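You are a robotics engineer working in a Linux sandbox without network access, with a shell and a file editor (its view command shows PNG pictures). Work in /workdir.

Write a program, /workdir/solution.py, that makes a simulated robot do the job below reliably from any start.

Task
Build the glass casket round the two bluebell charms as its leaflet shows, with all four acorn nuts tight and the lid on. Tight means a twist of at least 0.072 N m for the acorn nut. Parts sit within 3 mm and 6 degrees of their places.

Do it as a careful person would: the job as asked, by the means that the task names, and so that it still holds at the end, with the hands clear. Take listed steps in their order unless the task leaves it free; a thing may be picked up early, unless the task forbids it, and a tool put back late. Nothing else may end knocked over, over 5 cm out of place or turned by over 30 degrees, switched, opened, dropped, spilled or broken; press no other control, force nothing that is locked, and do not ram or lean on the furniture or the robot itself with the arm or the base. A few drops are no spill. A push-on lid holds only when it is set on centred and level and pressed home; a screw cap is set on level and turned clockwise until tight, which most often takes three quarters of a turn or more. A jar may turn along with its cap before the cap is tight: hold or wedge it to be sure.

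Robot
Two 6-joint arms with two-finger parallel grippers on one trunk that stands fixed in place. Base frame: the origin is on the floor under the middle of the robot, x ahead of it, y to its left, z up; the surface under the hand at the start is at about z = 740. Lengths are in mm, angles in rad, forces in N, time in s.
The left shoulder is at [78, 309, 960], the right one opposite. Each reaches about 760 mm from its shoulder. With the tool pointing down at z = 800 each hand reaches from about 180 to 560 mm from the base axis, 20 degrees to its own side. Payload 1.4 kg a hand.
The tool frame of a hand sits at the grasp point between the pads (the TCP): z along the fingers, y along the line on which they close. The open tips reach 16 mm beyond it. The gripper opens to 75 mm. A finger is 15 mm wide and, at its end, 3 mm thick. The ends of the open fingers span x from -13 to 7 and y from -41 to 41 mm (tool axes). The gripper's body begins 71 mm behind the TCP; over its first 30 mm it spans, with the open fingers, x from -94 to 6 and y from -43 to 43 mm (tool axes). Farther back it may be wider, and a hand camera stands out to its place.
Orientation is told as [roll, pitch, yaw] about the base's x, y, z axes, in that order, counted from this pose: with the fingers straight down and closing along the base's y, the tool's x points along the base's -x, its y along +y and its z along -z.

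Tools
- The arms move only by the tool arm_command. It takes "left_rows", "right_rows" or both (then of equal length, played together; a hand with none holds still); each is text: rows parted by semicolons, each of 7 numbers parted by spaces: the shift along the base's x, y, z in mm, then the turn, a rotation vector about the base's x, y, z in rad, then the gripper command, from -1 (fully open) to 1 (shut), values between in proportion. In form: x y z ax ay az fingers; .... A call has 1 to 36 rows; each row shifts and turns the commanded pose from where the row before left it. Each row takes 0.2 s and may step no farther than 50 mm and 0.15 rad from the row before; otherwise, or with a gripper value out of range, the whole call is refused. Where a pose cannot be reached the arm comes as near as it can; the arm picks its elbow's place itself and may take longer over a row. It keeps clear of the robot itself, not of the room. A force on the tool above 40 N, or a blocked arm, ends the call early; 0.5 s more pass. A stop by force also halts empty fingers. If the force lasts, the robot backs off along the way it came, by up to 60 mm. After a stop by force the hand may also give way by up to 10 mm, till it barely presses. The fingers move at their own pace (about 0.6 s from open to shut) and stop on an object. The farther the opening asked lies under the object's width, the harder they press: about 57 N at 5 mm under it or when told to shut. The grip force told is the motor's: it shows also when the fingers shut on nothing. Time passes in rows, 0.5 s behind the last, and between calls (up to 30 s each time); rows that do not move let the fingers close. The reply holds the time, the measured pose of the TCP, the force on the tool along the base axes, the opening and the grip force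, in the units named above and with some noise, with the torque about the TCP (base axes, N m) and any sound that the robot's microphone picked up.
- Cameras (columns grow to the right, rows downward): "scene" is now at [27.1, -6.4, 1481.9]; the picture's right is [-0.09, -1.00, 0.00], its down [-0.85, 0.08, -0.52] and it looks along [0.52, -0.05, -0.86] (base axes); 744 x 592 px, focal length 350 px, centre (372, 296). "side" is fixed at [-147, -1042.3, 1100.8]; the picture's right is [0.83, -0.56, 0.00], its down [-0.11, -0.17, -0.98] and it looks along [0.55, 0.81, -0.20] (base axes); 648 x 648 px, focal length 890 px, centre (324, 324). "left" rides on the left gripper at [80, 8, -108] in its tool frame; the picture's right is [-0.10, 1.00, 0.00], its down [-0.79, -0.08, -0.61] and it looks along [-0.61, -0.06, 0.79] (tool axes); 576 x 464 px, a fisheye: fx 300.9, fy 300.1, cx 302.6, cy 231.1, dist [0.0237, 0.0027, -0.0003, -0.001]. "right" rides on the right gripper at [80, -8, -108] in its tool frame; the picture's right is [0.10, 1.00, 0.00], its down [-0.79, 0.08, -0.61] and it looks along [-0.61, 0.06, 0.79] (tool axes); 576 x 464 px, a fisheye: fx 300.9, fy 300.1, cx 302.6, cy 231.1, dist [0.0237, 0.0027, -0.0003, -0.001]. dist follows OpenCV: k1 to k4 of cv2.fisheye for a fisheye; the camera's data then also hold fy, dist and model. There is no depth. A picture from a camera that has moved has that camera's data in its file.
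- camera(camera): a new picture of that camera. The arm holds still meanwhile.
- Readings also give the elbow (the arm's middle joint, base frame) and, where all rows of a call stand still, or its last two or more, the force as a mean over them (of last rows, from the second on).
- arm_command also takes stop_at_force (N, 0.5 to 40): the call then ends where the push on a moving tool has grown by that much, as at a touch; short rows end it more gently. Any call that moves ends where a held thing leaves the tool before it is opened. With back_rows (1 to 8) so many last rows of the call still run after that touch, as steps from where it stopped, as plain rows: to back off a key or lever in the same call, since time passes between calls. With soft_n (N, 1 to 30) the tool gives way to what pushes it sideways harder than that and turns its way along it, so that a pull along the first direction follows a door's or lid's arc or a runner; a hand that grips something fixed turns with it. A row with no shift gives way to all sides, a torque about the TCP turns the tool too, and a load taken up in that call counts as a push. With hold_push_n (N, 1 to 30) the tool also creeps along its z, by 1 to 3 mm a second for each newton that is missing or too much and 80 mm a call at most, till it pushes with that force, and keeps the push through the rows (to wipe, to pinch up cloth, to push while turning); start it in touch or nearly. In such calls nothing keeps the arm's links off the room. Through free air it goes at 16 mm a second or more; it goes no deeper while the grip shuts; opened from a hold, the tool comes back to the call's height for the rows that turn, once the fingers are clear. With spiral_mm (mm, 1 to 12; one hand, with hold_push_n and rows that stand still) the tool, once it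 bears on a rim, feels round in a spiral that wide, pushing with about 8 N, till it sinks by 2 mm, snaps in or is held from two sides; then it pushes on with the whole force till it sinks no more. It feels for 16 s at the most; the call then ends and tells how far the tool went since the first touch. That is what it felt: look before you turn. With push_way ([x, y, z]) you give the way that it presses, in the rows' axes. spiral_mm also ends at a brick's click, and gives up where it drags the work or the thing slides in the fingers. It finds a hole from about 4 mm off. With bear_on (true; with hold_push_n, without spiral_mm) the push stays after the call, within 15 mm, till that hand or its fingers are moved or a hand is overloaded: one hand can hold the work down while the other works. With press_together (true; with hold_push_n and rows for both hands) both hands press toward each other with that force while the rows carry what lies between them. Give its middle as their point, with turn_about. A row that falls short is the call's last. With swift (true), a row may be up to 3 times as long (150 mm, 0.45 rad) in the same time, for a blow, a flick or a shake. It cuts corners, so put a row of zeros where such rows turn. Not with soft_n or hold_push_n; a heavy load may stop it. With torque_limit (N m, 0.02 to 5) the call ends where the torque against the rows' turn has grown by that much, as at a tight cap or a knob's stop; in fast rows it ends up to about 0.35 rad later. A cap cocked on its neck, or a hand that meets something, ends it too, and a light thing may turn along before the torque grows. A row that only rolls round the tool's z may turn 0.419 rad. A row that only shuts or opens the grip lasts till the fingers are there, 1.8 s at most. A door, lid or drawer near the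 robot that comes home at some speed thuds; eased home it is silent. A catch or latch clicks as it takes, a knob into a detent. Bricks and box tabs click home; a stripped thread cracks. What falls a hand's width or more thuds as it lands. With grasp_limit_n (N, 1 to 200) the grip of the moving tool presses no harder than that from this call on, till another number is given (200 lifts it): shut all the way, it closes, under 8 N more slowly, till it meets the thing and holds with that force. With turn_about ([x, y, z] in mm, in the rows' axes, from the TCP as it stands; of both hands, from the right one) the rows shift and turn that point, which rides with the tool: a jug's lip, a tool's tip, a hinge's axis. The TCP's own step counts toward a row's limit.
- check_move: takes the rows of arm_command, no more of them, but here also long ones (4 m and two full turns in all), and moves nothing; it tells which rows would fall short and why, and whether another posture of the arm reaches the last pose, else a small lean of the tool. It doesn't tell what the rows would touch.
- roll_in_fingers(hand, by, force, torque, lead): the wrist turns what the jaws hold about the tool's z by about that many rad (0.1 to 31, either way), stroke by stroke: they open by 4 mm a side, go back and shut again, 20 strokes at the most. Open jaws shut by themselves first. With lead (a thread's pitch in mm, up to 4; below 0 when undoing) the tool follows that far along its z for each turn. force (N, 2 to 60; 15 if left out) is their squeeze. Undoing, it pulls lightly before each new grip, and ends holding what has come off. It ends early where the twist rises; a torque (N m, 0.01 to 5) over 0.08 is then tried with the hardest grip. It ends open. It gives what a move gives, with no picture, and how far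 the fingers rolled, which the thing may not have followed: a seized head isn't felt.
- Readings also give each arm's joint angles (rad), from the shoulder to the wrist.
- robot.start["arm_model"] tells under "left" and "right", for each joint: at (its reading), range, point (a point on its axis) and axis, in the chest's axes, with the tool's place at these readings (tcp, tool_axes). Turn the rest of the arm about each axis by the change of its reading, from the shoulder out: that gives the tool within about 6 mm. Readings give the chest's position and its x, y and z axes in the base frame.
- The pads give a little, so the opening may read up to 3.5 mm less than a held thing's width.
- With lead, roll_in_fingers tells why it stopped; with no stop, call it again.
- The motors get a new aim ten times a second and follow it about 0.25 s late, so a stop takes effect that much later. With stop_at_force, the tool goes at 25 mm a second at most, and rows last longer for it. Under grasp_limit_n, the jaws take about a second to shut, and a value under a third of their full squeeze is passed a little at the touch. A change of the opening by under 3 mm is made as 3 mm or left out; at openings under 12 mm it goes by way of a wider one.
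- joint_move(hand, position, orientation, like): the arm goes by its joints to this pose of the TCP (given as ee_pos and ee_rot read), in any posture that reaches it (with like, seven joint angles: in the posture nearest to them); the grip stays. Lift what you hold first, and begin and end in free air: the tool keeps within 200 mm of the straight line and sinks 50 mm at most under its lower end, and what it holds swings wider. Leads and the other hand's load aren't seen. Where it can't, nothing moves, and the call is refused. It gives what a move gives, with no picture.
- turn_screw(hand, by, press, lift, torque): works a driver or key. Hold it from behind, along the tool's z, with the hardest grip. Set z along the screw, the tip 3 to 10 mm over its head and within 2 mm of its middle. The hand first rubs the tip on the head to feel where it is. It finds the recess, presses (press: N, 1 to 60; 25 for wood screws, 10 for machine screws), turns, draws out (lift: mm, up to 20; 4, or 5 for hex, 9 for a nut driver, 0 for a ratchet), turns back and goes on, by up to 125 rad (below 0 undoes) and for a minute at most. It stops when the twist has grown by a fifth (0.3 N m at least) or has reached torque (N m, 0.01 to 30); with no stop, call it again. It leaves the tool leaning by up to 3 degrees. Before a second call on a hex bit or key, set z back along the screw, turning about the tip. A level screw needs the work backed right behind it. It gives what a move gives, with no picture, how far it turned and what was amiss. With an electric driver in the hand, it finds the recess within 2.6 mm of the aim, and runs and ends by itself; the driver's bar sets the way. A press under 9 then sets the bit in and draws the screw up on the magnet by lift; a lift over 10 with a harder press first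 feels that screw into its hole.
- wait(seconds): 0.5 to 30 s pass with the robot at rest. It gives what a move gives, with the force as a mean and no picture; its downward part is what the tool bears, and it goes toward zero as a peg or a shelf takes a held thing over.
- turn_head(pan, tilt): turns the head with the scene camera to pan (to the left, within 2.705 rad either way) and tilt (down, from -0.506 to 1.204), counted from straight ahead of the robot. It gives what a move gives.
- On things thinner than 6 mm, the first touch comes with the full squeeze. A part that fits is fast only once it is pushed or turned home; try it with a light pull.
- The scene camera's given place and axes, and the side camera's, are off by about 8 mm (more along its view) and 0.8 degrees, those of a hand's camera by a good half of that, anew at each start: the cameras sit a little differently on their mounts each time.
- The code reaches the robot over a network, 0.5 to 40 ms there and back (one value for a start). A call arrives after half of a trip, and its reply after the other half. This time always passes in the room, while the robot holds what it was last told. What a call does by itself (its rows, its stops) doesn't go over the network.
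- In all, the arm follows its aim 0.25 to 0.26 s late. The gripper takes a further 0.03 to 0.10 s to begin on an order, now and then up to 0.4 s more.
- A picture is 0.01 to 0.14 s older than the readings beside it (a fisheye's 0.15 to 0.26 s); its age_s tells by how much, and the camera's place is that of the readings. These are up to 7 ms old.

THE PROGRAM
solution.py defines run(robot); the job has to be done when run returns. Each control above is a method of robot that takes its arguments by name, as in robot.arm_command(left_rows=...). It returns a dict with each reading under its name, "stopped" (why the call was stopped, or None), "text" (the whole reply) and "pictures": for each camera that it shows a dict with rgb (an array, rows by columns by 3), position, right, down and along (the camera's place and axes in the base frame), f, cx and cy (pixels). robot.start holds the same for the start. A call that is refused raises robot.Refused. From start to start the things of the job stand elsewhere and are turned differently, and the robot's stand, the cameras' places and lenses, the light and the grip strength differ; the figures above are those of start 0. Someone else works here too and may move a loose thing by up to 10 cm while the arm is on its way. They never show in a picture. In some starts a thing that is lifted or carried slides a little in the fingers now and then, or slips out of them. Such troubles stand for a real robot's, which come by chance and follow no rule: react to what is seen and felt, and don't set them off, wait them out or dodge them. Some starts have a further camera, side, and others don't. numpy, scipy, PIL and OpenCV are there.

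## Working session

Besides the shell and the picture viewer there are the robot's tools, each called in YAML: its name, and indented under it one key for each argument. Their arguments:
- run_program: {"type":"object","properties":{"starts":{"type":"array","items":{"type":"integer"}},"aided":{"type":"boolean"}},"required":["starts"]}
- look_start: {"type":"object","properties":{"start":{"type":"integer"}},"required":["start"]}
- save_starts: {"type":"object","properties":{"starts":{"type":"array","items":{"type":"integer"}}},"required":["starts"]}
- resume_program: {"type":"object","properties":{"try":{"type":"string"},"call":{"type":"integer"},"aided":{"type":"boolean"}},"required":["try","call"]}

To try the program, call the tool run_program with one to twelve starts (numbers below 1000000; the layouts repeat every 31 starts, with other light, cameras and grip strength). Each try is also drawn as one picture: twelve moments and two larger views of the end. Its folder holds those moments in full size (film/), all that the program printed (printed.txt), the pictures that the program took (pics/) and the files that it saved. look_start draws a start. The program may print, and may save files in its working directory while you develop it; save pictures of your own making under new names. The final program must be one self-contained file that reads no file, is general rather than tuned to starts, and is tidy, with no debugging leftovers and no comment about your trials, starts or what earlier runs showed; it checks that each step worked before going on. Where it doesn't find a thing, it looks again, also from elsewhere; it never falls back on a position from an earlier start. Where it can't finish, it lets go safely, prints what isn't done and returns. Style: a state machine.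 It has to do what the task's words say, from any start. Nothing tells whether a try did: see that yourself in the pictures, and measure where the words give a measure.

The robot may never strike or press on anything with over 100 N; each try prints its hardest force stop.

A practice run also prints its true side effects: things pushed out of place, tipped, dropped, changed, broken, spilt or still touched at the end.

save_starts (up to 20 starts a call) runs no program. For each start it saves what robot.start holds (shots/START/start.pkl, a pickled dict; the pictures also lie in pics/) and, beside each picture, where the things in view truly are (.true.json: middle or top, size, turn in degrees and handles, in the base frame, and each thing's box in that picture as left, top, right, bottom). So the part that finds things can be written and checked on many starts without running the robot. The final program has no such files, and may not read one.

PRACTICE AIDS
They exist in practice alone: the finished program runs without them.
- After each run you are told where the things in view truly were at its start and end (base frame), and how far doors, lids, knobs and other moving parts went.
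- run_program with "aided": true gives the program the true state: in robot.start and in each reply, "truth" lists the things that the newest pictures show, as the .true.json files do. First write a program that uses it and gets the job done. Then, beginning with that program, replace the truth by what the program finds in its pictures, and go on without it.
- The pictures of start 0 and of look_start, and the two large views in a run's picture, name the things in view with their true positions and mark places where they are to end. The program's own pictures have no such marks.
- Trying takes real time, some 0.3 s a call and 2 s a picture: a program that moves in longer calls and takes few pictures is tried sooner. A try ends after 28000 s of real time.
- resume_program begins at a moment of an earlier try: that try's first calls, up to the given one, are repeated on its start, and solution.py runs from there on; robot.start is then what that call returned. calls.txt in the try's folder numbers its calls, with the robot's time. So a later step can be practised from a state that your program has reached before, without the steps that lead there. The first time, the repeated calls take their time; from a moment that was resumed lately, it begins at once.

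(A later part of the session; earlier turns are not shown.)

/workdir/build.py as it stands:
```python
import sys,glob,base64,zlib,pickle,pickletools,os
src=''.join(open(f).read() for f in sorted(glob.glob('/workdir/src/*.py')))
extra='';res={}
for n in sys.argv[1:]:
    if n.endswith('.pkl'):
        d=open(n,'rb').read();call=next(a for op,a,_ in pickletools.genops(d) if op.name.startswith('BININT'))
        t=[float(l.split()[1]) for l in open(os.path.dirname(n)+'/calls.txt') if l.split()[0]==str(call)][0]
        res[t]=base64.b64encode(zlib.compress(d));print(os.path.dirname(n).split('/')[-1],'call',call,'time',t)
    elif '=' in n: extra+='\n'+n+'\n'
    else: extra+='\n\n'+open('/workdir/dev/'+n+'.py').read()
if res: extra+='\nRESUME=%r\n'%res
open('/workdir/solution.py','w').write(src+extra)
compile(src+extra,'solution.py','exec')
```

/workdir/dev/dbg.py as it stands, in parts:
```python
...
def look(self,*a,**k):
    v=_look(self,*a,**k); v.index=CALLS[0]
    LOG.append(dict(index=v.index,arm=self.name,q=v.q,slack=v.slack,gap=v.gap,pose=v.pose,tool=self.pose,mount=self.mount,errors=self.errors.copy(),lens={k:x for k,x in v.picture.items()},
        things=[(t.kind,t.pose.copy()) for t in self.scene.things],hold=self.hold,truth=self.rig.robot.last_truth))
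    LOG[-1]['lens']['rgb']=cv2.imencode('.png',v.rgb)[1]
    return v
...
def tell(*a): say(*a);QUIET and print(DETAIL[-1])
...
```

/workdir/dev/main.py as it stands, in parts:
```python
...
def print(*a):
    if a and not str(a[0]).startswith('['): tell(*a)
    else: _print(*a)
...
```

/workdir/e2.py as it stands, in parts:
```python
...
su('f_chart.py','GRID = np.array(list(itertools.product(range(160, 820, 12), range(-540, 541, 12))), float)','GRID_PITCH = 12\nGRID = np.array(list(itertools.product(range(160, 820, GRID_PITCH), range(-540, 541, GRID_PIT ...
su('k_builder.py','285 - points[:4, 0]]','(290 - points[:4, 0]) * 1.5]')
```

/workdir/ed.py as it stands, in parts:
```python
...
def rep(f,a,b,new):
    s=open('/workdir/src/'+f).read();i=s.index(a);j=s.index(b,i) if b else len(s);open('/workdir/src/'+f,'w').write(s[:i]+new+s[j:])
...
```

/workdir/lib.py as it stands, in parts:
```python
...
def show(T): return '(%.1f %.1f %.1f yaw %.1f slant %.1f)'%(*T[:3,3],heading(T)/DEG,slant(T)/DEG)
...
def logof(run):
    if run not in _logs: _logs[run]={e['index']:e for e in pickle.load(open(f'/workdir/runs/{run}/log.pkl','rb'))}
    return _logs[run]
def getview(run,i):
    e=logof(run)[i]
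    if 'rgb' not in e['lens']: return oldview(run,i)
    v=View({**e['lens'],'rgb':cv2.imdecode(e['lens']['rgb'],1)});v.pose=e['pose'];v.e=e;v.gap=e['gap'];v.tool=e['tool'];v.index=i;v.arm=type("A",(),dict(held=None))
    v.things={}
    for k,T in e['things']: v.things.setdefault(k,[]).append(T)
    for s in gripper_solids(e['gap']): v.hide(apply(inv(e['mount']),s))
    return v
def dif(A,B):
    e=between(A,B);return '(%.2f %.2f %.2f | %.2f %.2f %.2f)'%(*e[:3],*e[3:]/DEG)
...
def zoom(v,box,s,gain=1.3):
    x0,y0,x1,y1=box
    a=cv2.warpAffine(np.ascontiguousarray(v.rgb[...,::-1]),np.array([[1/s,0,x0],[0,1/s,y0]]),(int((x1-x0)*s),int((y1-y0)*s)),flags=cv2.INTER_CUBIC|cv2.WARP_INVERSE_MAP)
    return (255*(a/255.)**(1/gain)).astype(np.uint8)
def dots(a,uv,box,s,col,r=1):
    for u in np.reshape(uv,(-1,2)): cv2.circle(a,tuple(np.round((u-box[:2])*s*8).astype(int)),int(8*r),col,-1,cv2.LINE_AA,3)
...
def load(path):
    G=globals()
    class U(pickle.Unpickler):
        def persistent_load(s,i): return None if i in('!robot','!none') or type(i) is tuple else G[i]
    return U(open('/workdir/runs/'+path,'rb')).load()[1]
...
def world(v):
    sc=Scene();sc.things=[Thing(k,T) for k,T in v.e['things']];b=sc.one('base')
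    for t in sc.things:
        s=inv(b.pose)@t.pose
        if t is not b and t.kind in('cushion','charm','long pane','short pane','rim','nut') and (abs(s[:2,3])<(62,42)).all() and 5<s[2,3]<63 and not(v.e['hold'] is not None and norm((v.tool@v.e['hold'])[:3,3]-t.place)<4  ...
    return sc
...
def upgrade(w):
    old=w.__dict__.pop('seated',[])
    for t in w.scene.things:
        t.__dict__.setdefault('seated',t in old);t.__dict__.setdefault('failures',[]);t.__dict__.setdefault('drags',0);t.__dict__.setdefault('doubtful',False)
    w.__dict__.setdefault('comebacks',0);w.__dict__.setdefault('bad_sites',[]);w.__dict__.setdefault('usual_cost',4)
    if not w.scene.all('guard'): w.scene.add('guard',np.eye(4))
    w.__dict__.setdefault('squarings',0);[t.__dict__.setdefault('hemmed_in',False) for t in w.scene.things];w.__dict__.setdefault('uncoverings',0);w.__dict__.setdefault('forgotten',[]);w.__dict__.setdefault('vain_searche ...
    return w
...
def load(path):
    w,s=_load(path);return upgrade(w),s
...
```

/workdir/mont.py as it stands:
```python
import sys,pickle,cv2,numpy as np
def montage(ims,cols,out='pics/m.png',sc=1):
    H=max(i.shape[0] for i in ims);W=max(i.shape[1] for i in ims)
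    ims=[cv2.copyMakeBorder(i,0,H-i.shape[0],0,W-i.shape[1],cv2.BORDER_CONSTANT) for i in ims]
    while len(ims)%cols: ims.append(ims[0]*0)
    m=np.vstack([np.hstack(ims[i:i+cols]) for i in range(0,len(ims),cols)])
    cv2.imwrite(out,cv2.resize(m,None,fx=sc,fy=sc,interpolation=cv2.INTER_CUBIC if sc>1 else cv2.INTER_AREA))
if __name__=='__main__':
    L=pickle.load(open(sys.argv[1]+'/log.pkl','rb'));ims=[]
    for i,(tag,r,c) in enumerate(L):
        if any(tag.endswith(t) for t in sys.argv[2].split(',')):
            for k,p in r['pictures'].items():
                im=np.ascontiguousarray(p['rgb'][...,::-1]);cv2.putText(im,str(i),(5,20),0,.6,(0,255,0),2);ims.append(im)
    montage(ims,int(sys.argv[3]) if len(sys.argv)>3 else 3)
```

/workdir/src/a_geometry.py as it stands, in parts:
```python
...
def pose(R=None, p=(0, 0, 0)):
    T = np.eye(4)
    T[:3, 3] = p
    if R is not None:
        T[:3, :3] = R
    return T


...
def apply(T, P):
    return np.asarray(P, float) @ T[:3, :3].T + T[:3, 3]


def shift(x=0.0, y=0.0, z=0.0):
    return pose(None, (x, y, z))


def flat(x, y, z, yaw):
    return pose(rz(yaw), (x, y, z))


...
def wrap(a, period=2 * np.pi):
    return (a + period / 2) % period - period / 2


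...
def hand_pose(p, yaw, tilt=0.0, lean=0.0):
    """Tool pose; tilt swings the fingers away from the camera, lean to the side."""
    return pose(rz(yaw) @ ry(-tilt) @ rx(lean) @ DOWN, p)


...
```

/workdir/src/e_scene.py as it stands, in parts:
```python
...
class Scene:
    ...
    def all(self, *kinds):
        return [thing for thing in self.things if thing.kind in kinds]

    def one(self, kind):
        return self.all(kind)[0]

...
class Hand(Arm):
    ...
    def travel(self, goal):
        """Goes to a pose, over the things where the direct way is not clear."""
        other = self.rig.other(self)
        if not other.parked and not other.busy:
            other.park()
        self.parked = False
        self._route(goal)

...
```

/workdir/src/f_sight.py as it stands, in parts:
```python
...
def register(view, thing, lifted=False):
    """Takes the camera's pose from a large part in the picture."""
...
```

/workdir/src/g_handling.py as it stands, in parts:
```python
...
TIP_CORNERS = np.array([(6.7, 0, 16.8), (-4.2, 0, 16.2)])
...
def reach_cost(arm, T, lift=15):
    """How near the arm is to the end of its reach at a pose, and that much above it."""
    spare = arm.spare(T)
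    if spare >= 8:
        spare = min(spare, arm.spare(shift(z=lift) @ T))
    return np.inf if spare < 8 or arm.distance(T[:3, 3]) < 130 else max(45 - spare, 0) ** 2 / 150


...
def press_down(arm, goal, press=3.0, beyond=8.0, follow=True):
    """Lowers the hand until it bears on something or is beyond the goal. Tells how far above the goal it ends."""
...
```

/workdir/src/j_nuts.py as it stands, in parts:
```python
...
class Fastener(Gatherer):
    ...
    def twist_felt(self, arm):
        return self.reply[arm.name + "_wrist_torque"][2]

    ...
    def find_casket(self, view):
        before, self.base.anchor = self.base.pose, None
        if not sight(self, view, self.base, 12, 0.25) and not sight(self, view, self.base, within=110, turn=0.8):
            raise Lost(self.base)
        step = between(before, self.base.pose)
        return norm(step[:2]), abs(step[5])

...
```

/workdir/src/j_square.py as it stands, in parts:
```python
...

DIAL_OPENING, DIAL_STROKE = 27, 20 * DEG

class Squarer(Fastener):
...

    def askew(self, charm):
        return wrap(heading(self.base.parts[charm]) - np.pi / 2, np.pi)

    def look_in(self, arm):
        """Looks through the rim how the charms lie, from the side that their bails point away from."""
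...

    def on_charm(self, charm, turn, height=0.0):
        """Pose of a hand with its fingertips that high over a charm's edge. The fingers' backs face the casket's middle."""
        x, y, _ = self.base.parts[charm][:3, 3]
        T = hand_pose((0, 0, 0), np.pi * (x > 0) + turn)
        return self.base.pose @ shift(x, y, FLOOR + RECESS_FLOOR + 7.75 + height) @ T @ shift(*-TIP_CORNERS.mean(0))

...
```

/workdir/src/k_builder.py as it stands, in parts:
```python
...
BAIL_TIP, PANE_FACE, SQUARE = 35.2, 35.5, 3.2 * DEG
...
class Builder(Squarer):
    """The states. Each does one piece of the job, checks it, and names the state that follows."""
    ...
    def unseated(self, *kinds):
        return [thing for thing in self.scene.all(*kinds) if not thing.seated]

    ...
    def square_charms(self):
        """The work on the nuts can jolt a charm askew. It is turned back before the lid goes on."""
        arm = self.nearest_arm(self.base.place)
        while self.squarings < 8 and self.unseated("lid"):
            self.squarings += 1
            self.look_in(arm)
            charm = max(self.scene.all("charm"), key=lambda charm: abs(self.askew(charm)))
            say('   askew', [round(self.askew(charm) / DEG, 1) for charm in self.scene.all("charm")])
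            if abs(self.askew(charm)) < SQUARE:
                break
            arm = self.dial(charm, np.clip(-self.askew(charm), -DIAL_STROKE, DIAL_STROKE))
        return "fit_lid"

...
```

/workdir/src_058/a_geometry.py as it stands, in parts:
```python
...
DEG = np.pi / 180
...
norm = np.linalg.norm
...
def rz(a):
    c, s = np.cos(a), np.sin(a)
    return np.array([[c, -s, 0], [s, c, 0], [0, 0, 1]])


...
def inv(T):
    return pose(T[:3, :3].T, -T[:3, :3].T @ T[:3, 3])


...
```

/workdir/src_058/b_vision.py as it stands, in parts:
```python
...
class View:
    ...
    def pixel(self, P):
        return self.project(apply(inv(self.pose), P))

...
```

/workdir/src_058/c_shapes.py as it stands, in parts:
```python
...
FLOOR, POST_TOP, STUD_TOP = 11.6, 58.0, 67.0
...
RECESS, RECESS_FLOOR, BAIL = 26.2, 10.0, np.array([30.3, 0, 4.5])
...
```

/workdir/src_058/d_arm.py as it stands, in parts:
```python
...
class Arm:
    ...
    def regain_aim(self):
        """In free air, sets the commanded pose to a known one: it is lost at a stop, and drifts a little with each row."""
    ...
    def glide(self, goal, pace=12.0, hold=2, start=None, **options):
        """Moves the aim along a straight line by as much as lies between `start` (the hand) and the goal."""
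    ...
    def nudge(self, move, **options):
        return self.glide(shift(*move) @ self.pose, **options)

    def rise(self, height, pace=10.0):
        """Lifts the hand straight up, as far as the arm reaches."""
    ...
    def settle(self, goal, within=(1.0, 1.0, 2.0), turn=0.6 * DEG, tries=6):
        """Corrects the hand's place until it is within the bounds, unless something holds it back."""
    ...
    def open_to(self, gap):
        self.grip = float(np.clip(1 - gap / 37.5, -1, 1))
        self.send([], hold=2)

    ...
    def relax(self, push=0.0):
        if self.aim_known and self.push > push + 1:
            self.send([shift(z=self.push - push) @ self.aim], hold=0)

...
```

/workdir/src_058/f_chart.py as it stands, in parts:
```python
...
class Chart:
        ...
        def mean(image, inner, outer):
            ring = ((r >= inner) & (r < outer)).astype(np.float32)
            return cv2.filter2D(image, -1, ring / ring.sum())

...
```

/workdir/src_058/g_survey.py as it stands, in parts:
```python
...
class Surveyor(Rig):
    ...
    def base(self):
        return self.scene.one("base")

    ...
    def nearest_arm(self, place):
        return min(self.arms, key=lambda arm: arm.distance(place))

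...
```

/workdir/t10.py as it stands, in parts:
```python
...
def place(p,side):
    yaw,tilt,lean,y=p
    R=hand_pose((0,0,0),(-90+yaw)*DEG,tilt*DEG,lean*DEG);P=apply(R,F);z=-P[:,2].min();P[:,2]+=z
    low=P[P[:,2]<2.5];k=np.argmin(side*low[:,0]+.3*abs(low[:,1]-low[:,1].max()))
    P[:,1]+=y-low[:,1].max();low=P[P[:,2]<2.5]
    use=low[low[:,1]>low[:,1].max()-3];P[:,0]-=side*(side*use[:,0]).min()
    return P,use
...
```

```bash
cd /workdir && grep dialled runs/063_start199/detail.txt; cat > dev/exp.py <<'EOF'
def tr(self,c):
    T=self.robot.last_truth
    cs=[t for t in T if t['name']=='bluebell charm' and norm(np.array(t['centre'][:2])-c.place[:2])<20]
    return [(t['centre'],t['yaw'],t['tilt']) for t in cs]
def square_charms(self):
  try:
    self.look_in(self.left)
    charm=self.scene.all('charm')[1];arm=min(self.arms,key=lambda arm:reach_cost(arm,self.on_charm(charm,0)))
    sign=1
    for op,sq,press,pace in((27,0,0,4),(31,0,0,4),(31,27,0,4),(32.5,0,0,4),(32.5,29,0,4),(27,0,8,4),(27,0,-1,4),(20,0,0,4),(29.5,0,0,1.5),(31,25,6,4),(24,20,0,4),(34.5,31,0,4)):
        turn=sign*18*DEG
        arm.grip=1-op/37.5
        arm.travel(self.on_charm(charm,-turn/2,45));arm.regain_aim()
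        self.find_casket(arm.look());before=tr(self,charm)
        arm.settle(self.on_charm(charm,-turn/2,42),(1,1,2.5),.7*DEG)
        goal,self.base.anchor=self.on_charm(charm,-turn/2),None
        for height in(20,7):
            arm.glide(shift(z=height)@goal,pace=6,hold=1)
            arm.settle(shift(z=height)@goal,(.6,.6,2.5),.7*DEG,3)
        high=press_down(arm,goal,max(press,0),beyond=3);g0=arm.gap
        if press<0: arm.relax(4)
        if sq: arm.open_to(sq)
        s=dif(goal,arm.pose);g1=arm.gap
        axis=shift(*apply(arm.pose,TIP_CORNERS.mean(0)))
        arm.glide(axis@pose(rz(turn))@inv(axis)@arm.pose,pace=pace)
        e=(dif(goal,arm.pose)[:18],round(arm.push,1),arm.force[2],self.twist_felt(arm))
        if sq: arm.open_to(op)
        arm.rise(45,6);arm.look();after=tr(self,charm)
        tell((op,sq,press,pace),sign,'gap',g0,g1,s[:18],e,before[0][1],'->',after)
        sign=-1 if wrap(after[0][1]*DEG-np.pi/2,np.pi)>0 else 1
  except Exception: tell(traceback.format_exc()[-500:])
  return None
Builder.square_charms=square_charms
EOF
python3 build.py dbg runs/055_start199/ck_0560_fit_nuts.pkl QUIET=True MAXSET=0 'START_AT="square_charms"' 'STOP_AT="fit_lid"' exp main
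```

```text
[582]    dialled (1.67 0.96 -1.04 | -0.10 -0.31 7.69) 8.78 [0.8 1.  3. ] -0.06
[589] after 8 seen [0.0, -1.0] true [412.0, 5.0] -91.0 [(767.0, 1, 0), (767.0, 1, 0)] ['dial -0.9 (0.18 0.87 -0.90 | -0.18 -0.07 0.17) 8.96 [-1.2  0.   2.6]', 'dialled (1.67 0.96 -1.04 | -0.10 -0.31 7.69) 8.78 [0.8 1.  3.']
[606]    dialled (1.17 -0.13 -0.42 | -0.66 -0.42 -11.40) 8.76 [-1.2  0.9  3.3] 0.03
[613] after -12 seen [-0.1, -4.1] true [412.0, 5.0] -91.0 [(767.0, 0, 0), (767.0, -2, 0)] ['dial -0.68 (0.20 -0.66 -0.68 | -0.23 -0.15 0.07) 8.51 [ 1.2 -1.8  4.6]', 'dialled (1.17 -0.13 -0.42 | -0.66 -0.42 -11.40) 8.76 [-1.2  0.9  3.3']
[643]    dialled (0.85 -0.10 -0.34 | 0.09 -0.40 3.33) 9.68 [-1.5  0.6  2.3] -0.01
[651] look seen [-0.1, -4.1] true [412.0, 5.0] -91.0 [(767.0, 0, 0), (767.0, -2, 0)] ['dial -0.45 (0.73 -0.66 -0.45 | -0.16 -0.23 0.21) 9.56 [-1.8  0.8  4.1]', 'dialled (0.85 -0.10 -0.34 | 0.09 -0.40 3.33) 9.68 [-1.5  0.6  2.3']
[671]    dialled (0.77 0.12 -1.05 | 0.18 -0.10 3.18) 8.89 [-1.5  0.9  3.6] 0.0
[678] look seen [-0.1, -4.1] true [412.0, 5.0] -91.0 [(767.0, 0, 0), (767.0, -2, 0)] ['dial -0.96 (0.74 -0.56 -0.96 | -0.13 0.00 -0.02) 8.97 [-1.5  0.6  3.6]', 'dialled (0.77 0.12 -1.05 | 0.18 -0.10 3.18) 8.89 [-1.5  0.9  3.6']
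[695]    dialled (-0.14 -0.65 -0.34 | 0.13 -0.53 3.29) 9.87 [ 0.  -1.   4.4] -0.01
[702] look seen [-0.6, -3.1] true [412.0, 5.0] -91.0 [(767.0, 0, 0), (767.0, -1, 0)] ['dial -0.44 (-0.02 -0.59 -0.44 | -0.30 -0.35 -0.16) 9.75 [ 1.2 -0.7  4.1]', 'dialled (-0.14 -0.65 -0.34 | 0.13 -0.53 3.29) 9.87 [ 0.  -1.   4.4']
055_start199 call 560 time 830.6
```

resume_program:
  try: "055_start199"
  call: 560
  aided: true

```text
start 199: the program ran to its end; ended at 1153 s after 226 calls; force stops 0; side effects: none; picture: runs/064_start199/film.png
truly, at the start (base frame, mm): casket base middle [639.0, 39.0, 773.0], turned -91.0 degrees; velvet cushion middle [515.0, 82.0, 746.0], turned -53.0 degrees; bluebell charm middle [447.0, -189.0, 746.0], turned 3.0 degrees; bluebell charm middle [442.0, -317.0, 754.0], turned 144.0 degrees; long pane middle [610.0, 239.0, 771.0], turned -102.0 degrees; short pane middle [563.0, 249.0, 771.0], turned -102.0 degrees; long pane middle [516.0, 259.0, 771.0], turned -102.0 degrees; short pane middle [469.0, 269.0, 771.0], turned -102.0 degrees; casket rim middle [602.0, -145.0, 759.0], turned -76.0 degrees; casket lid middle [423.0, -80.0, 753.0], turned 128.0 degrees; acorn nut middle [443.0, -228.0, 749.0], turned 90.0 degrees; acorn nut middle [389.0, -248.0, 747.0], turned 115.0 degrees; acorn nut middle [619.0, -316.0, 755.0], turned -113.0 degrees; acorn nut middle [526.0, -303.0, 755.0], turned -68.0 degrees; glass pearl middle [510.0, -495.0, 755.0], turned 0.0 degrees; faceted bead middle [510.0, -445.0, 758.0], turned 0.0 degrees
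truly, at the end (base frame, mm): casket base middle [412.0, 5.0, 773.0], turned -91.0 degrees; velvet cushion middle [413.0, 5.0, 758.0], turned -91.0 degrees; bluebell charm middle [404.0, -21.0, 767.0], turned 88.0 degrees; bluebell charm middle [404.0, 33.0, 767.0], turned 85.0 degrees; long pane middle [449.0, 5.0, 775.0], turned 89.0 degrees; short pane middle [411.0, -52.0, 775.0], turned 180.0 degrees; long pane middle [374.0, 5.0, 775.0], turned -91.0 degrees; short pane middle [412.0, 63.0, 775.0], turned -1.0 degrees; casket rim middle [412.0, 6.0, 800.0], turned -91.0 degrees; casket lid middle [423.0, -408.0, 753.0], turned 104.0 degrees; acorn nut middle [443.0, -228.0, 749.0], turned 90.0 degrees; acorn nut middle [389.0, -248.0, 747.0], turned 115.0 degrees; acorn nut middle [618.0, -315.0, 754.0], turned 160.0 degrees; acorn nut middle [525.0, -304.0, 754.0], turned -159.0 degrees; pane board middle [537.0, 255.0, 750.0], turned -102.0 degrees; rim board middle [602.0, -145.0, 748.0], turned -76.0 degrees
[583] (27, 0, 0, 4) 1 gap 26.9 26.9 (0.96 -0.57 -1.36  ('(0.27 1.45 -1.18 |', np.float64(9.1), np.float64(1.9), -0.07) 90.0 -> [([403.0, 32.0, 767.0], 91.0, 0)]
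[600] (31, 0, 0, 4) -1 gap 31.0 31.0 (-0.29 0.28 -0.90  ('(1.48 3.22 -0.98 |', np.float64(8.2), np.float64(2.5), 0.03) 91.0 -> [([405.0, 33.0, 767.0], 86.0, 0)]
[618] (31, 27, 0, 4) 1 gap 31.0 26.9 (1.00 -0.22 -0.79  ('(0.55 1.08 -0.42 |', np.float64(9.8), np.float64(2.4), -0.03) 86.0 -> [([404.0, 32.0, 767.0], 86.0, 0)]
[635] (32.5, 0, 0, 4) 1 gap 31.0 31.0 (0.79 -0.21 -1.30  ('(-0.46 2.88 -0.90 ', np.float64(8.8), np.float64(1.8), -0.03) 86.0 -> [([404.0, 32.0, 767.0], 87.0, 0)]
[655] (32.5, 29, 0, 4) 1 gap 31.0 27.8 (0.96 -0.84 -1.12  ('(-0.30 0.23 -1.26 ', np.float64(8.6), np.float64(1.7), -0.06) 87.0 -> [([403.0, 32.0, 767.0], 87.0, 0)]
[673] (27, 0, 8, 4) 1 gap 26.9 26.9 (0.11 -0.47 -1.37  ('(0.06 2.03 -1.40 |', np.float64(16.0), np.float64(5.4), -0.04) 87.0 -> [([404.0, 32.0, 767.0], 88.0, 0)]
[695] (27, 0, -1, 4) 1 gap 26.9 26.9 (0.94 -1.08 -0.10  ('(0.25 -2.34 -0.35 ', np.float64(4.3), np.float64(-0.3), 0.0) 88.0 -> [([403.0, 32.0, 767.0], 90.0, 0)]
[710] (20, 0, 0, 4) 1 gap 19.8 19.8 (0.42 -0.89 0.29 | ('(0.76 -1.83 0.64 |', np.float64(8.3), np.float64(0.9), -0.04) 90.0 -> [([403.0, 31.0, 767.0], 90.0, 0)]
[730] (29.5, 0, 0, 1.5) 1 gap 30.1 30.1 (0.28 0.15 -1.33 | ('(0.51 -2.05 -1.18 ', np.float64(9.6), np.float64(2.2), -0.04) 90.0 -> [([403.0, 31.0, 767.0], 91.0, 0)]
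[749] (31, 25, 6, 4) -1 gap 29.8 25.0 (0.17 -0.11 -0.85  ('(0.86 -1.50 -1.05 ', np.float64(14.0), np.float64(5.3), 0.02) 91.0 -> [([404.0, 33.0, 767.0], 84.0, 0)]
[765] (24, 20, 0, 4) 1 gap 24.0 20.2 (1.74 -0.49 1.17 | ('(1.61 0.44 0.94 | ', np.float64(9.4), np.float64(2.4), -0.03) 84.0 -> [([404.0, 33.0, 767.0], 85.0, 0)]
[786] (34.5, 31, 0, 4) 1 gap 33.9 31.0 (1.72 -0.55 -0.87  ('(0.55 2.52 -0.46 |', np.float64(8.5), np.float64(2.9), -0.03) 85.0 -> [([404.0, 33.0, 767.0], 85.0, 0)]
[786] END None setbacks 0 tight 0 seated 8
```

```bash
cd /workdir && export OMP_NUM_THREADS=1 && cat > e1.py <<'EOF'
from ed import *
rep('j_square.py','DIAL_OPENING, DIAL','    def askew','''ASTRIDE, BAIL_RADIUS, FINGER_BACK = 21, 4.9, 14.5


class Squarer(Fastener):
    """Turns a charm in the built casket: the hand goes astride the rim, and its inner finger pushes the bail sideways."""

''')
rep('j_square.py','    def on_charm',None,'''    def beside_bail(self, charm, side, turn, gap=0.0, height=0.0):
        """Pose of the hand with its inner finger that far beside a bail at that turn: toward the casket's end for `side` 1."""
        seat = self.base.parts[charm]
        end, way = np.sign(seat[0, 3]), np.sign(seat[1, 0])
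        ring = abs(seat[0, 3] - way * BAIL[0] * np.sin(turn))
        front = min(ring + side * (BAIL_RADIUS + gap) + FINGER_BACK * (side > 0), 53)
        T = hand_pose((0, 0, 0), np.pi * (end > 0), -6 * DEG, -4 * DEG * end * way)
        corner = TIP_CORNERS[0] + (0, end * way * ASTRIDE / 2, 0)
        return self.base.pose @ shift(end * front, way * 31, FLOOR + 13.6) @ T @ shift(*-corner) @ shift(z=-height)

    def push_bail(self, charm, turn):
        """Pushes a charm's bail until it has that turn. Gives the arm that did it."""
        seat, now = self.base.parts[charm], self.askew(charm)
        side = np.sign((turn - now) * seat[0, 3] * seat[1, 0])
        start = lambda height: self.beside_bail(charm, side, now, 3, height)
        arm = min(self.arms, key=lambda arm: reach_cost(arm, start(0), 60))
        arm.grip = 1 - ASTRIDE / 37.5
        arm.travel(start(72))
        arm.regain_aim()
        for height in (62, 46):
            self.find_casket(arm.look())
            arm.settle(start(height), (1, 1, 2.5), 0.7 * DEG)
        self.base.anchor = None
        for height in (30, 12, 0):
            arm.glide(start(height), pace=6, hold=1)
            arm.settle(start(height), (0.8, 0.8, 0.8 + height / 10), 0.7 * DEG, 4)
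        goal = self.beside_bail(charm, side, turn)
        along = -side * np.sign(seat[0, 3]) * self.base.pose[:3, 0]
        say('   beside', side, dif(start(0), arm.pose), arm.push, arm.force)
        arm.relax(1)
        for _ in range(10 if arm.pose[2, 3] - goal[2, 3] < 3 else 0):
            miss = (goal - arm.pose)[:3, 3]
            if miss @ along < 0.4:
                break
            arm.nudge(0.7 * miss + 0.2 * along, pace=3, hold=1)
        say('   pushed', dif(goal, arm.pose), arm.push, arm.force)
        arm.nudge(-5 * along, pace=3, hold=0)
        arm.glide(shift(*-2 * along) @ goal @ shift(z=-75), pace=6, hold=0)
        return arm
''')
rep('k_builder.py','        arm = self.nearest_arm(self.base.place)\n        while self.sq','        return "fit_lid"','''        arm, leads = self.nearest_arm(self.base.place), {}
        while self.squarings < 8 and self.unseated("lid"):
            self.squarings += 1
            self.look_in(arm)
            charm = max(self.scene.all("charm"), key=lambda charm: abs(self.askew(charm)))
            askew = self.askew(charm)
            say('   askew', [round(self.askew(charm) / DEG, 1) for charm in self.scene.all("charm")])
            if abs(askew) < SQUARE:
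                break
            # A push that has fallen short is made longer the next time.
            push = (charm, askew > 0)
            leads[push] = np.clip(leads[push] - 0.7 * askew, -0.12, 0.12) if push in leads else 0.0
            arm = self.push_bail(charm, leads[push])
''')
EOF
python3 e1.py
cat > t4.py <<'EOF'
from lib import *
w=load('055_start199/ck_0560_fit_nuts.pkl')[0];upgrade(w)
for flip in(0,1):
 for c in w.scene.all('charm'):
  if flip: w.base.parts[c]=w.base.parts[c]@pose(rz(np.pi))
  for side in(1,-1):
    T=w.beside_bail(c,side,0);S=inv(w.base.pose)@T
    print(side,show(w.base.parts[c]),[[np.round(apply(S,(x,s*10.5,z)),1).tolist() for x,z in((6.7,16.8),(-4.2,16.2),(6.8,-18))] for s in(1,-1)],[round(reach_cost(a,T,60),1) for a in w.arms])
EOF
python3 t4.py
```

```text
1 (-26.7 -0.4 21.3 yaw 88.7 slant 0.8) [[[-46.0, 51.9, 26.7], [-35.1, 51.9, 26.1], [-42.4, 49.5, 61.2]], [[-46.1, 31.0, 25.2], [-35.2, 31.0, 24.7], [-42.6, 28.6, 59.7]]] [inf, np.float64(0.1)]
-1 (-26.7 -0.4 21.3 yaw 88.7 slant 0.8) [[[-21.7, 51.9, 26.7], [-10.8, 51.9, 26.1], [-18.1, 49.5, 61.2]], [[-21.8, 31.0, 25.2], [-10.9, 31.0, 24.7], [-18.3, 28.6, 59.7]]] [inf, np.float64(2.8)]
1 (26.4 0.7 21.4 yaw 90.6 slant 1.4) [[[45.8, 31.0, 25.2], [34.9, 31.0, 24.7], [42.3, 28.6, 59.7]], [[45.6, 51.9, 26.7], [34.7, 51.9, 26.1], [42.1, 49.5, 61.2]]] [0.0, inf]
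-1 (26.4 0.7 21.4 yaw 90.6 slant 1.4) [[[21.5, 31.0, 25.2], [10.6, 31.0, 24.7], [18.0, 28.6, 59.7]], [[21.3, 51.9, 26.7], [10.4, 51.9, 26.1], [17.8, 49.5, 61.2]]] [np.float64(0.0), inf]
1 (-26.7 -0.4 21.3 yaw -91.3 slant 0.8) [[[-46.1, -31.0, 25.2], [-35.2, -31.0, 24.7], [-42.6, -28.6, 59.7]], [[-46.0, -51.9, 26.7], [-35.1, -51.9, 26.1], [-42.4, -49.5, 61.2]]] [inf, np.float64(8.8)]
-1 (-26.7 -0.4 21.3 yaw -91.3 slant 0.8) [[[-21.8, -31.0, 25.2], [-10.9, -31.0, 24.7], [-18.3, -28.6, 59.7]], [[-21.7, -51.9, 26.7], [-10.8, -51.9, 26.1], [-18.1, -49.5, 61.2]]] [inf, inf]
1 (26.4 0.7 21.4 yaw -89.4 slant 1.4) [[[45.6, -51.9, 26.7], [34.7, -51.9, 26.1], [42.1, -49.5, 61.2]], [[45.8, -31.0, 25.2], [34.9, -31.0, 24.7], [42.3, -28.6, 59.7]]] [np.float64(2.3), inf]
-1 (26.4 0.7 21.4 yaw -89.4 slant 1.4) [[[21.3, -51.9, 26.7], [10.4, -51.9, 26.1], [17.8, -49.5, 61.2]], [[21.5, -31.0, 25.2], [10.6, -31.0, 24.7], [18.0, -28.6, 59.7]]] [np.float64(7.8), inf]
```

```bash
cd /workdir && cat > dev/exp.py <<'EOF'
_sq=Builder.square_charms
def tr(self,label):
    T=self.robot.last_truth
    b=min([t for t in T if t['name']=='casket base'] or [dict(centre=[0,0,0],yaw=0)],key=lambda t:norm(np.array(t['centre'][:2])-self.base.place[:2]))
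    cs=[t for t in T if t['name']=='bluebell charm' and norm(np.array(t['centre'][:2])-self.base.place[:2])<60]
    tell(label,'seen',[float(round(self.askew(c)/DEG,1)) for c in self.scene.all('charm')],'true',b['centre'][:2],b['yaw'],[(t['centre'][2],round(wrap((t['yaw']-b['yaw'])*DEG,np.pi)/DEG),t.get('tilt')) for t in cs],[l.split('] ',1)[1].strip() for l in DETAIL[-8:] if ' beside' in l or ' pushed' in l])
def square_charms(self):
  try:
    arm=self.nearest_arm(self.base.place)
    self.look_in(arm);tr(self,'start')
    a,b=self.scene.all('charm')
    _li=Squarer.look_in
    def li(s,arm): _li(s,arm);tr(s,'look')
    Squarer.look_in=li
    for l in(8,-8):
        for c in(a,b):
            tell('skew',l);arm=self.push_bail(c,l*DEG);self.look_in(arm)
        self.squarings=2
        _sq(self)
  except Exception: tell(traceback.format_exc()[-500:])
  return None
Builder.square_charms=square_charms
EOF
python3 build.py dbg runs/055_start199/ck_0560_fit_nuts.pkl QUIET=True MAXSET=0 'START_AT="square_charms"' 'STOP_AT="fit_lid"' exp main; python3 lint.py | grep -v ^unused
```

```text
055_start199 call 560 time 830.6
undefined traceback in step
set()
```

resume_program:
  try: "055_start199"
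  call: 560
  aided: true

```text
start 199: the program ran to its end; ended at 1540 s after 442 calls; force stops 0; side effects: none; picture: runs/065_start199/film.png
truly, at the start (base frame, mm): casket base middle [639.0, 39.0, 773.0], turned -91.0 degrees; velvet cushion middle [515.0, 82.0, 746.0], turned -53.0 degrees; bluebell charm middle [447.0, -189.0, 746.0], turned 3.0 degrees; bluebell charm middle [442.0, -317.0, 754.0], turned 144.0 degrees; long pane middle [610.0, 239.0, 771.0], turned -102.0 degrees; short pane middle [563.0, 249.0, 771.0], turned -102.0 degrees; long pane middle [516.0, 259.0, 771.0], turned -102.0 degrees; short pane middle [469.0, 269.0, 771.0], turned -102.0 degrees; casket rim middle [602.0, -145.0, 759.0], turned -76.0 degrees; casket lid middle [423.0, -80.0, 753.0], turned 128.0 degrees; acorn nut middle [443.0, -228.0, 749.0], turned 90.0 degrees; acorn nut middle [389.0, -248.0, 747.0], turned 115.0 degrees; acorn nut middle [619.0, -316.0, 755.0], turned -113.0 degrees; acorn nut middle [526.0, -303.0, 755.0], turned -68.0 degrees; glass pearl middle [510.0, -495.0, 755.0], turned 0.0 degrees; faceted bead middle [510.0, -445.0, 758.0], turned 0.0 degrees
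truly, at the end (base frame, mm): casket base middle [411.0, 5.0, 773.0], turned -91.0 degrees; velvet cushion middle [411.0, 4.0, 758.0], turned -91.0 degrees; bluebell charm middle [402.0, -23.0, 767.0], turned 92.0 degrees; bluebell charm middle [403.0, 32.0, 767.0], turned 87.0 degrees; long pane middle [449.0, 5.0, 775.0], turned 89.0 degrees; short pane middle [411.0, -52.0, 775.0], turned 180.0 degrees; long pane middle [375.0, 5.0, 775.0], turned -91.0 degrees; short pane middle [412.0, 62.0, 775.0], turned -1.0 degrees; casket rim middle [411.0, 4.0, 800.0], turned -91.0 degrees; casket lid middle [423.0, -408.0, 753.0], turned 104.0 degrees; acorn nut middle [443.0, -228.0, 749.0], turned 90.0 degrees; acorn nut middle [389.0, -248.0, 747.0], turned 115.0 degrees; acorn nut middle [618.0, -315.0, 754.0], turned 160.0 degrees; acorn nut middle [525.0, -304.0, 754.0], turned -159.0 degrees; rim board middle [602.0, -145.0, 748.0], turned -76.0 degrees; acorn board middle [566.0, -282.0, 744.0], turned -90.0 degrees
[568] start seen [-1.1, -0.1] true [412.0, 5.0] -91.0 [(767.0, -1, 0), (767.0, 1, 0)] []
[568] skew 8
[591] look seen [15.1, -1.4] true [412.0, 5.0] -91.0 [(767.0, 11, 0), (767.0, 1, 0)] []
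[591] skew 8
[619] look seen [15.1, 5.1] true [412.0, 5.0] -91.0 [(767.0, 11, 0), (767.0, 6, 0)] []
[625] look seen [13.9, 4.9] true [412.0, 5.0] -91.0 [(767.0, 11, 0), (767.0, 6, 0)] []
[653] look seen [2.4, 4.4] true [412.0, 5.0] -91.0 [(767.0, 3, 0), (767.0, 6, 0)] []
[680] look seen [-4.7, 1.3] true [412.0, 5.0] -91.0 [(767.0, 2, 0), (767.0, 2, 0)] []
[712] look seen [4.4, 7.4] true [412.0, 5.0] -91.0 [(767.0, 5, 0), (767.0, 3, 0)] []
[736] look seen [-3.1, -9.1] true [412.0, 5.0] -91.0 [(767.0, 4, 0), (767.0, -7, 0)] []
[757] look seen [-2.5, -6.0] true [412.0, 5.0] -91.0 [(767.0, 4, 0), (767.0, -4, 0)] []
[773] skew -8
[801] look seen [-5.4, -2.4] true [412.0, 5.0] -91.0 [(767.0, 0, 0), (767.0, 0, 0)] []
[801] skew -8
[827] look seen [-6.4, -8.4] true [412.0, 5.0] -91.0 [(767.0, 0, 0), (767.0, -7, 0)] []
[833] look seen [-7.1, -8.6] true [412.0, 5.0] -91.0 [(767.0, 0, 0), (767.0, -7, 0)] []
[859] look seen [-6.9, -7.4] true [412.0, 5.0] -91.0 [(767.0, 0, 0), (767.0, -5, 0)] []
[891] look seen [-6.5, 0.0] true [411.0, 5.0] -91.0 [(767.0, 1, 0), (767.0, 1, 0)] []
[925] look seen [2.0, 6.5] true [411.0, 5.0] -91.0 [(767.0, 2, 0), (767.0, 1, 0)] []
[951] look seen [-5.1, -4.1] true [411.0, 5.0] -91.0 [(767.0, 2, 0), (767.0, -3, 0)] []
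[982] look seen [6.0, 2.5] true [411.0, 5.0] -91.0 [(767.0, 6, 0), (767.0, -2, 0)] []
[1002] END None setbacks 0 tight 0 seated 8
```

```bash
cd /workdir && export OMP_NUM_THREADS=1 && grep " beside\| pushed\|   bail" runs/065_start199/detail.txt | cut -c1-110 | head -48; cat > t1.py <<'EOF'
from lib import *
run='065_start199'
ims=[];idx=sorted(logof(run))
for c in (680,833,925):
  for i in [j for j in idx if j<=c][-3:]:
    v=getview(run,i);sc=world(getview(run,c));b=sc.one('base');B=b.pose;old=v.pose;register(v,b)
    cen=v.pixel(apply(B,(0,10,25)));h=95
    box=np.array([cen[0]-h,cen[1]-h*.8,cen[0]+h,cen[1]+h*.8]);s=2.9
    a=zoom(v,box,s)
    for x in(26.2,-26.2):
        T=B@flat(x,0,FLOOR+10,np.pi/2)
        dots(a,v.pixel(apply(T,[(22,0,BAIL[2]),(30.3,0,BAIL[2])]+[(17*np.cos(u),17*np.sin(u),7.75) for u in np.arange(12)*np.pi/6])),box,s,(0,255,0),1.5)
    cv2.putText(a,str(i)+v.e['arm'][0],(5,22),0,.7,(0,0,255),2);ims.append(a)
    print(i,show(inv(B)@v.pose),dif(old,v.pose))
montage(ims,3)
EOF
python3 t1.py
```

```text
[568]    bail 0.58 0.89 (-26.8 0.5 21.5 yaw 88.9 slant 0.0)
[568]    bail 0.64 0.79 (25.5 0.8 20.7 yaw 89.9 slant 0.0)
[579]    beside -1.0 (-0.16 0.54 0.27 | 0.15 -0.16 0.22) 2.08 [ 0.4  0.1 -0.3]
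[583]    pushed (0.87 -2.03 0.45 | 0.59 -0.43 -0.05) 1.49 [-0.1 -0.3 -0.4]
[591]    bail 0.36 0.45 (-26.7 0.7 21.5 yaw 105.1 slant 0.0)
[591]    bail 0.63 0.54 (24.9 0.5 21.4 yaw 88.6 slant 0.0)
[606]    beside 1.0 (-0.13 -0.71 0.05 | -0.03 -0.10 -0.01) 4.64 [ 1.6 -1.2  2.1]
[611]    pushed (0.20 -0.03 0.37 | 0.27 0.17 0.17) 2.43 [-1.   0.8 -0.1]
[619]    bail 0.41 0.71 (-26.2 0.6 21.6 yaw 105.1 slant 0.0)
[619]    bail 0.54 0.86 (24.6 -0.2 21.4 yaw 95.1 slant 0.0)
[625]    bail 0.39 0.82 (-26.5 0.3 21.7 yaw 103.9 slant 0.1)
[625]    bail 0.54 0.91 (24.5 -0.2 21.4 yaw 94.9 slant 0.1)
[641]    beside 1.0 (0.18 -1.07 0.14 | -0.24 0.16 0.07) 3.36 [-0.6 -0.6  0.3]
[645]    pushed (0.30 0.22 1.08 | -0.33 0.30 -0.00) 2.61 [-1.2 -1.5  0.9]
[653]    bail 0.72 0.52 (-26.6 -0.5 20.4 yaw 92.4 slant 0.1)
[653]    bail 0.63 0.51 (24.8 -0.5 21.2 yaw 94.4 slant 0.1)
[668]    beside -1.0 (0.34 -0.08 0.12 | 0.16 0.25 -0.16) 3.52 [-0.6  1.1  1.1]
[672]    pushed (0.95 0.50 0.10 | -0.38 -0.12 -0.41) 1.24 [ 2.1 -3.2 -0.1]
[680]    bail 0.39 0.84 (-27.6 -0.2 21.6 yaw 85.3 slant 0.1)
[680]    bail 0.45 0.75 (26.6 -0.4 21.0 yaw 91.3 slant 0.2)
[696]    beside -1.0 (0.46 0.45 0.59 | 0.10 -0.04 -0.14) 2.81 [-1.2 -1.6  0. ]
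[703]    pushed (-0.07 -0.52 -0.13 | 1.19 -1.01 0.13) 1.85 [-2.3 -2.3  0.9]
[712]    bail 0.71 0.52 (-27.1 -0.2 20.4 yaw 94.4 slant 0.1)
[712]    bail 0.4 0.55 (27.7 -0.2 21.5 yaw 97.4 slant 0.0)
[724]    beside -1.0 (0.26 -0.23 0.77 | 0.02 -0.00 0.09) 2.59 [-0.8  0.1  0.2]
[727]    pushed (0.80 0.49 0.21 | -0.23 -0.05 0.20) 1.14 [ 2.8 -4.8  0.1]
[736]    bail 0.4 0.85 (-27.9 -0.2 21.7 yaw 86.9 slant 0.0)
[736]    bail 0.6 0.81 (28.3 -0.2 21.0 yaw 80.9 slant 0.1)
[745]    beside 1.0 (0.41 0.17 -0.32 | -0.18 -0.24 -0.01) 3.48 [0.  0.6 0.9]
[749]    pushed (-0.02 0.36 0.13 | -0.17 -0.25 0.05) 2.24 [-0.5  1.8  0.2]
[757]    bail 0.37 0.59 (-27.8 0.2 21.5 yaw 87.5 slant 0.1)
[757]    bail 0.61 0.52 (27.9 -0.3 20.8 yaw 84.0 slant 0.0)
[766]    beside 1.0 (0.30 -0.16 0.77 | 0.06 -0.11 -0.15) 3.9 [ 0.2  0.1 -0.7]
[771]    pushed (0.03 0.38 0.38 | 0.08 -0.23 -0.32) 2.81 [-0.8  1.   0.2]
[789]    beside 1.0 (-0.11 0.13 0.58 | 0.12 0.06 0.01) 3.62 [-0.7  0.4 -0.1]
[793]    pushed (0.92 0.67 0.13 | 0.17 -0.10 0.14) 1.34 [ 0.2 -0.7  0. ]
[801]    bail 0.36 0.56 (-26.6 -0.1 21.3 yaw 84.6 slant 0.0)
[801]    bail 0.58 0.43 (27.7 -0.5 21.5 yaw 87.6 slant 0.1)
[815]    beside -1.0 (0.18 0.41 0.14 | 0.06 0.03 0.10) 4.14 [-0.8  1.7  1.6]
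[819]    pushed (-0.20 -0.02 0.61 | -0.30 -0.24 -0.16) 2.48 [ 4.5 -5.3  1.3]
[827]    bail 0.4 0.79 (-26.9 0.1 21.6 yaw 83.6 slant 0.1)
[827]    bail 0.55 0.81 (28.6 0.0 21.1 yaw 81.6 slant 0.1)
[833]    bail 0.39 0.82 (-27.1 0.3 21.6 yaw 82.9 slant 0.0)
[833]    bail 0.56 0.67 (28.6 -0.0 20.9 yaw 81.4 slant 0.0)
[845]    beside 1.0 (0.32 -0.52 0.47 | -0.02 -0.32 -0.10) 4.65 [ 0.1 -0.3  0.2]
[850]    pushed (-0.39 0.31 0.03 | 0.35 0.12 -0.06) 2.25 [-1.6  0.9 -0.1]
[859]    bail 0.41 0.81 (-27.0 0.4 21.6 yaw 83.1 slant 0.1)
[859]    bail 0.64 0.69 (28.4 -0.1 20.9 yaw 82.6 slant 0.1)
676 (63.0 -6.9 211.1 yaw -110.9 slant 142.4) (3.51 2.63 -1.23 | -0.48 0.81 0.05)
678 (46.4 -18.4 201.7 yaw -127.6 slant 144.0) (-1.73 -4.38 3.82 | 1.34 -0.63 -0.31)
680 (53.8 -7.7 200.7 yaw -114.7 slant 142.4) (-0.36 -0.78 -0.06 | 0.11 0.29 0.29)
829 (58.1 -12.5 200.0 yaw -117.6 slant 142.3) (-0.32 -0.90 -1.73 | -0.04 0.46 0.61)
831 (49.5 -32.0 199.0 yaw -137.8 slant 142.4) (3.12 -1.67 1.07 | 0.53 0.86 -0.18)
833 (58.2 -13.5 200.0 yaw -118.4 slant 142.3) (-1.66 -0.16 -1.80 | -0.26 -0.13 0.71)
921 (-57.3 0.7 213.8 yaw 104.1 slant 142.0) (0.72 -1.03 0.06 | 0.70 0.26 0.51)
923 (-53.4 -14.3 195.6 yaw 120.3 slant 140.7) (-0.22 -4.25 -2.79 | 1.96 0.47 -0.34)
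925 (-49.3 -6.7 204.4 yaw 111.2 slant 141.2) (1.83 0.37 0.86 | 0.84 0.62 0.70)
```

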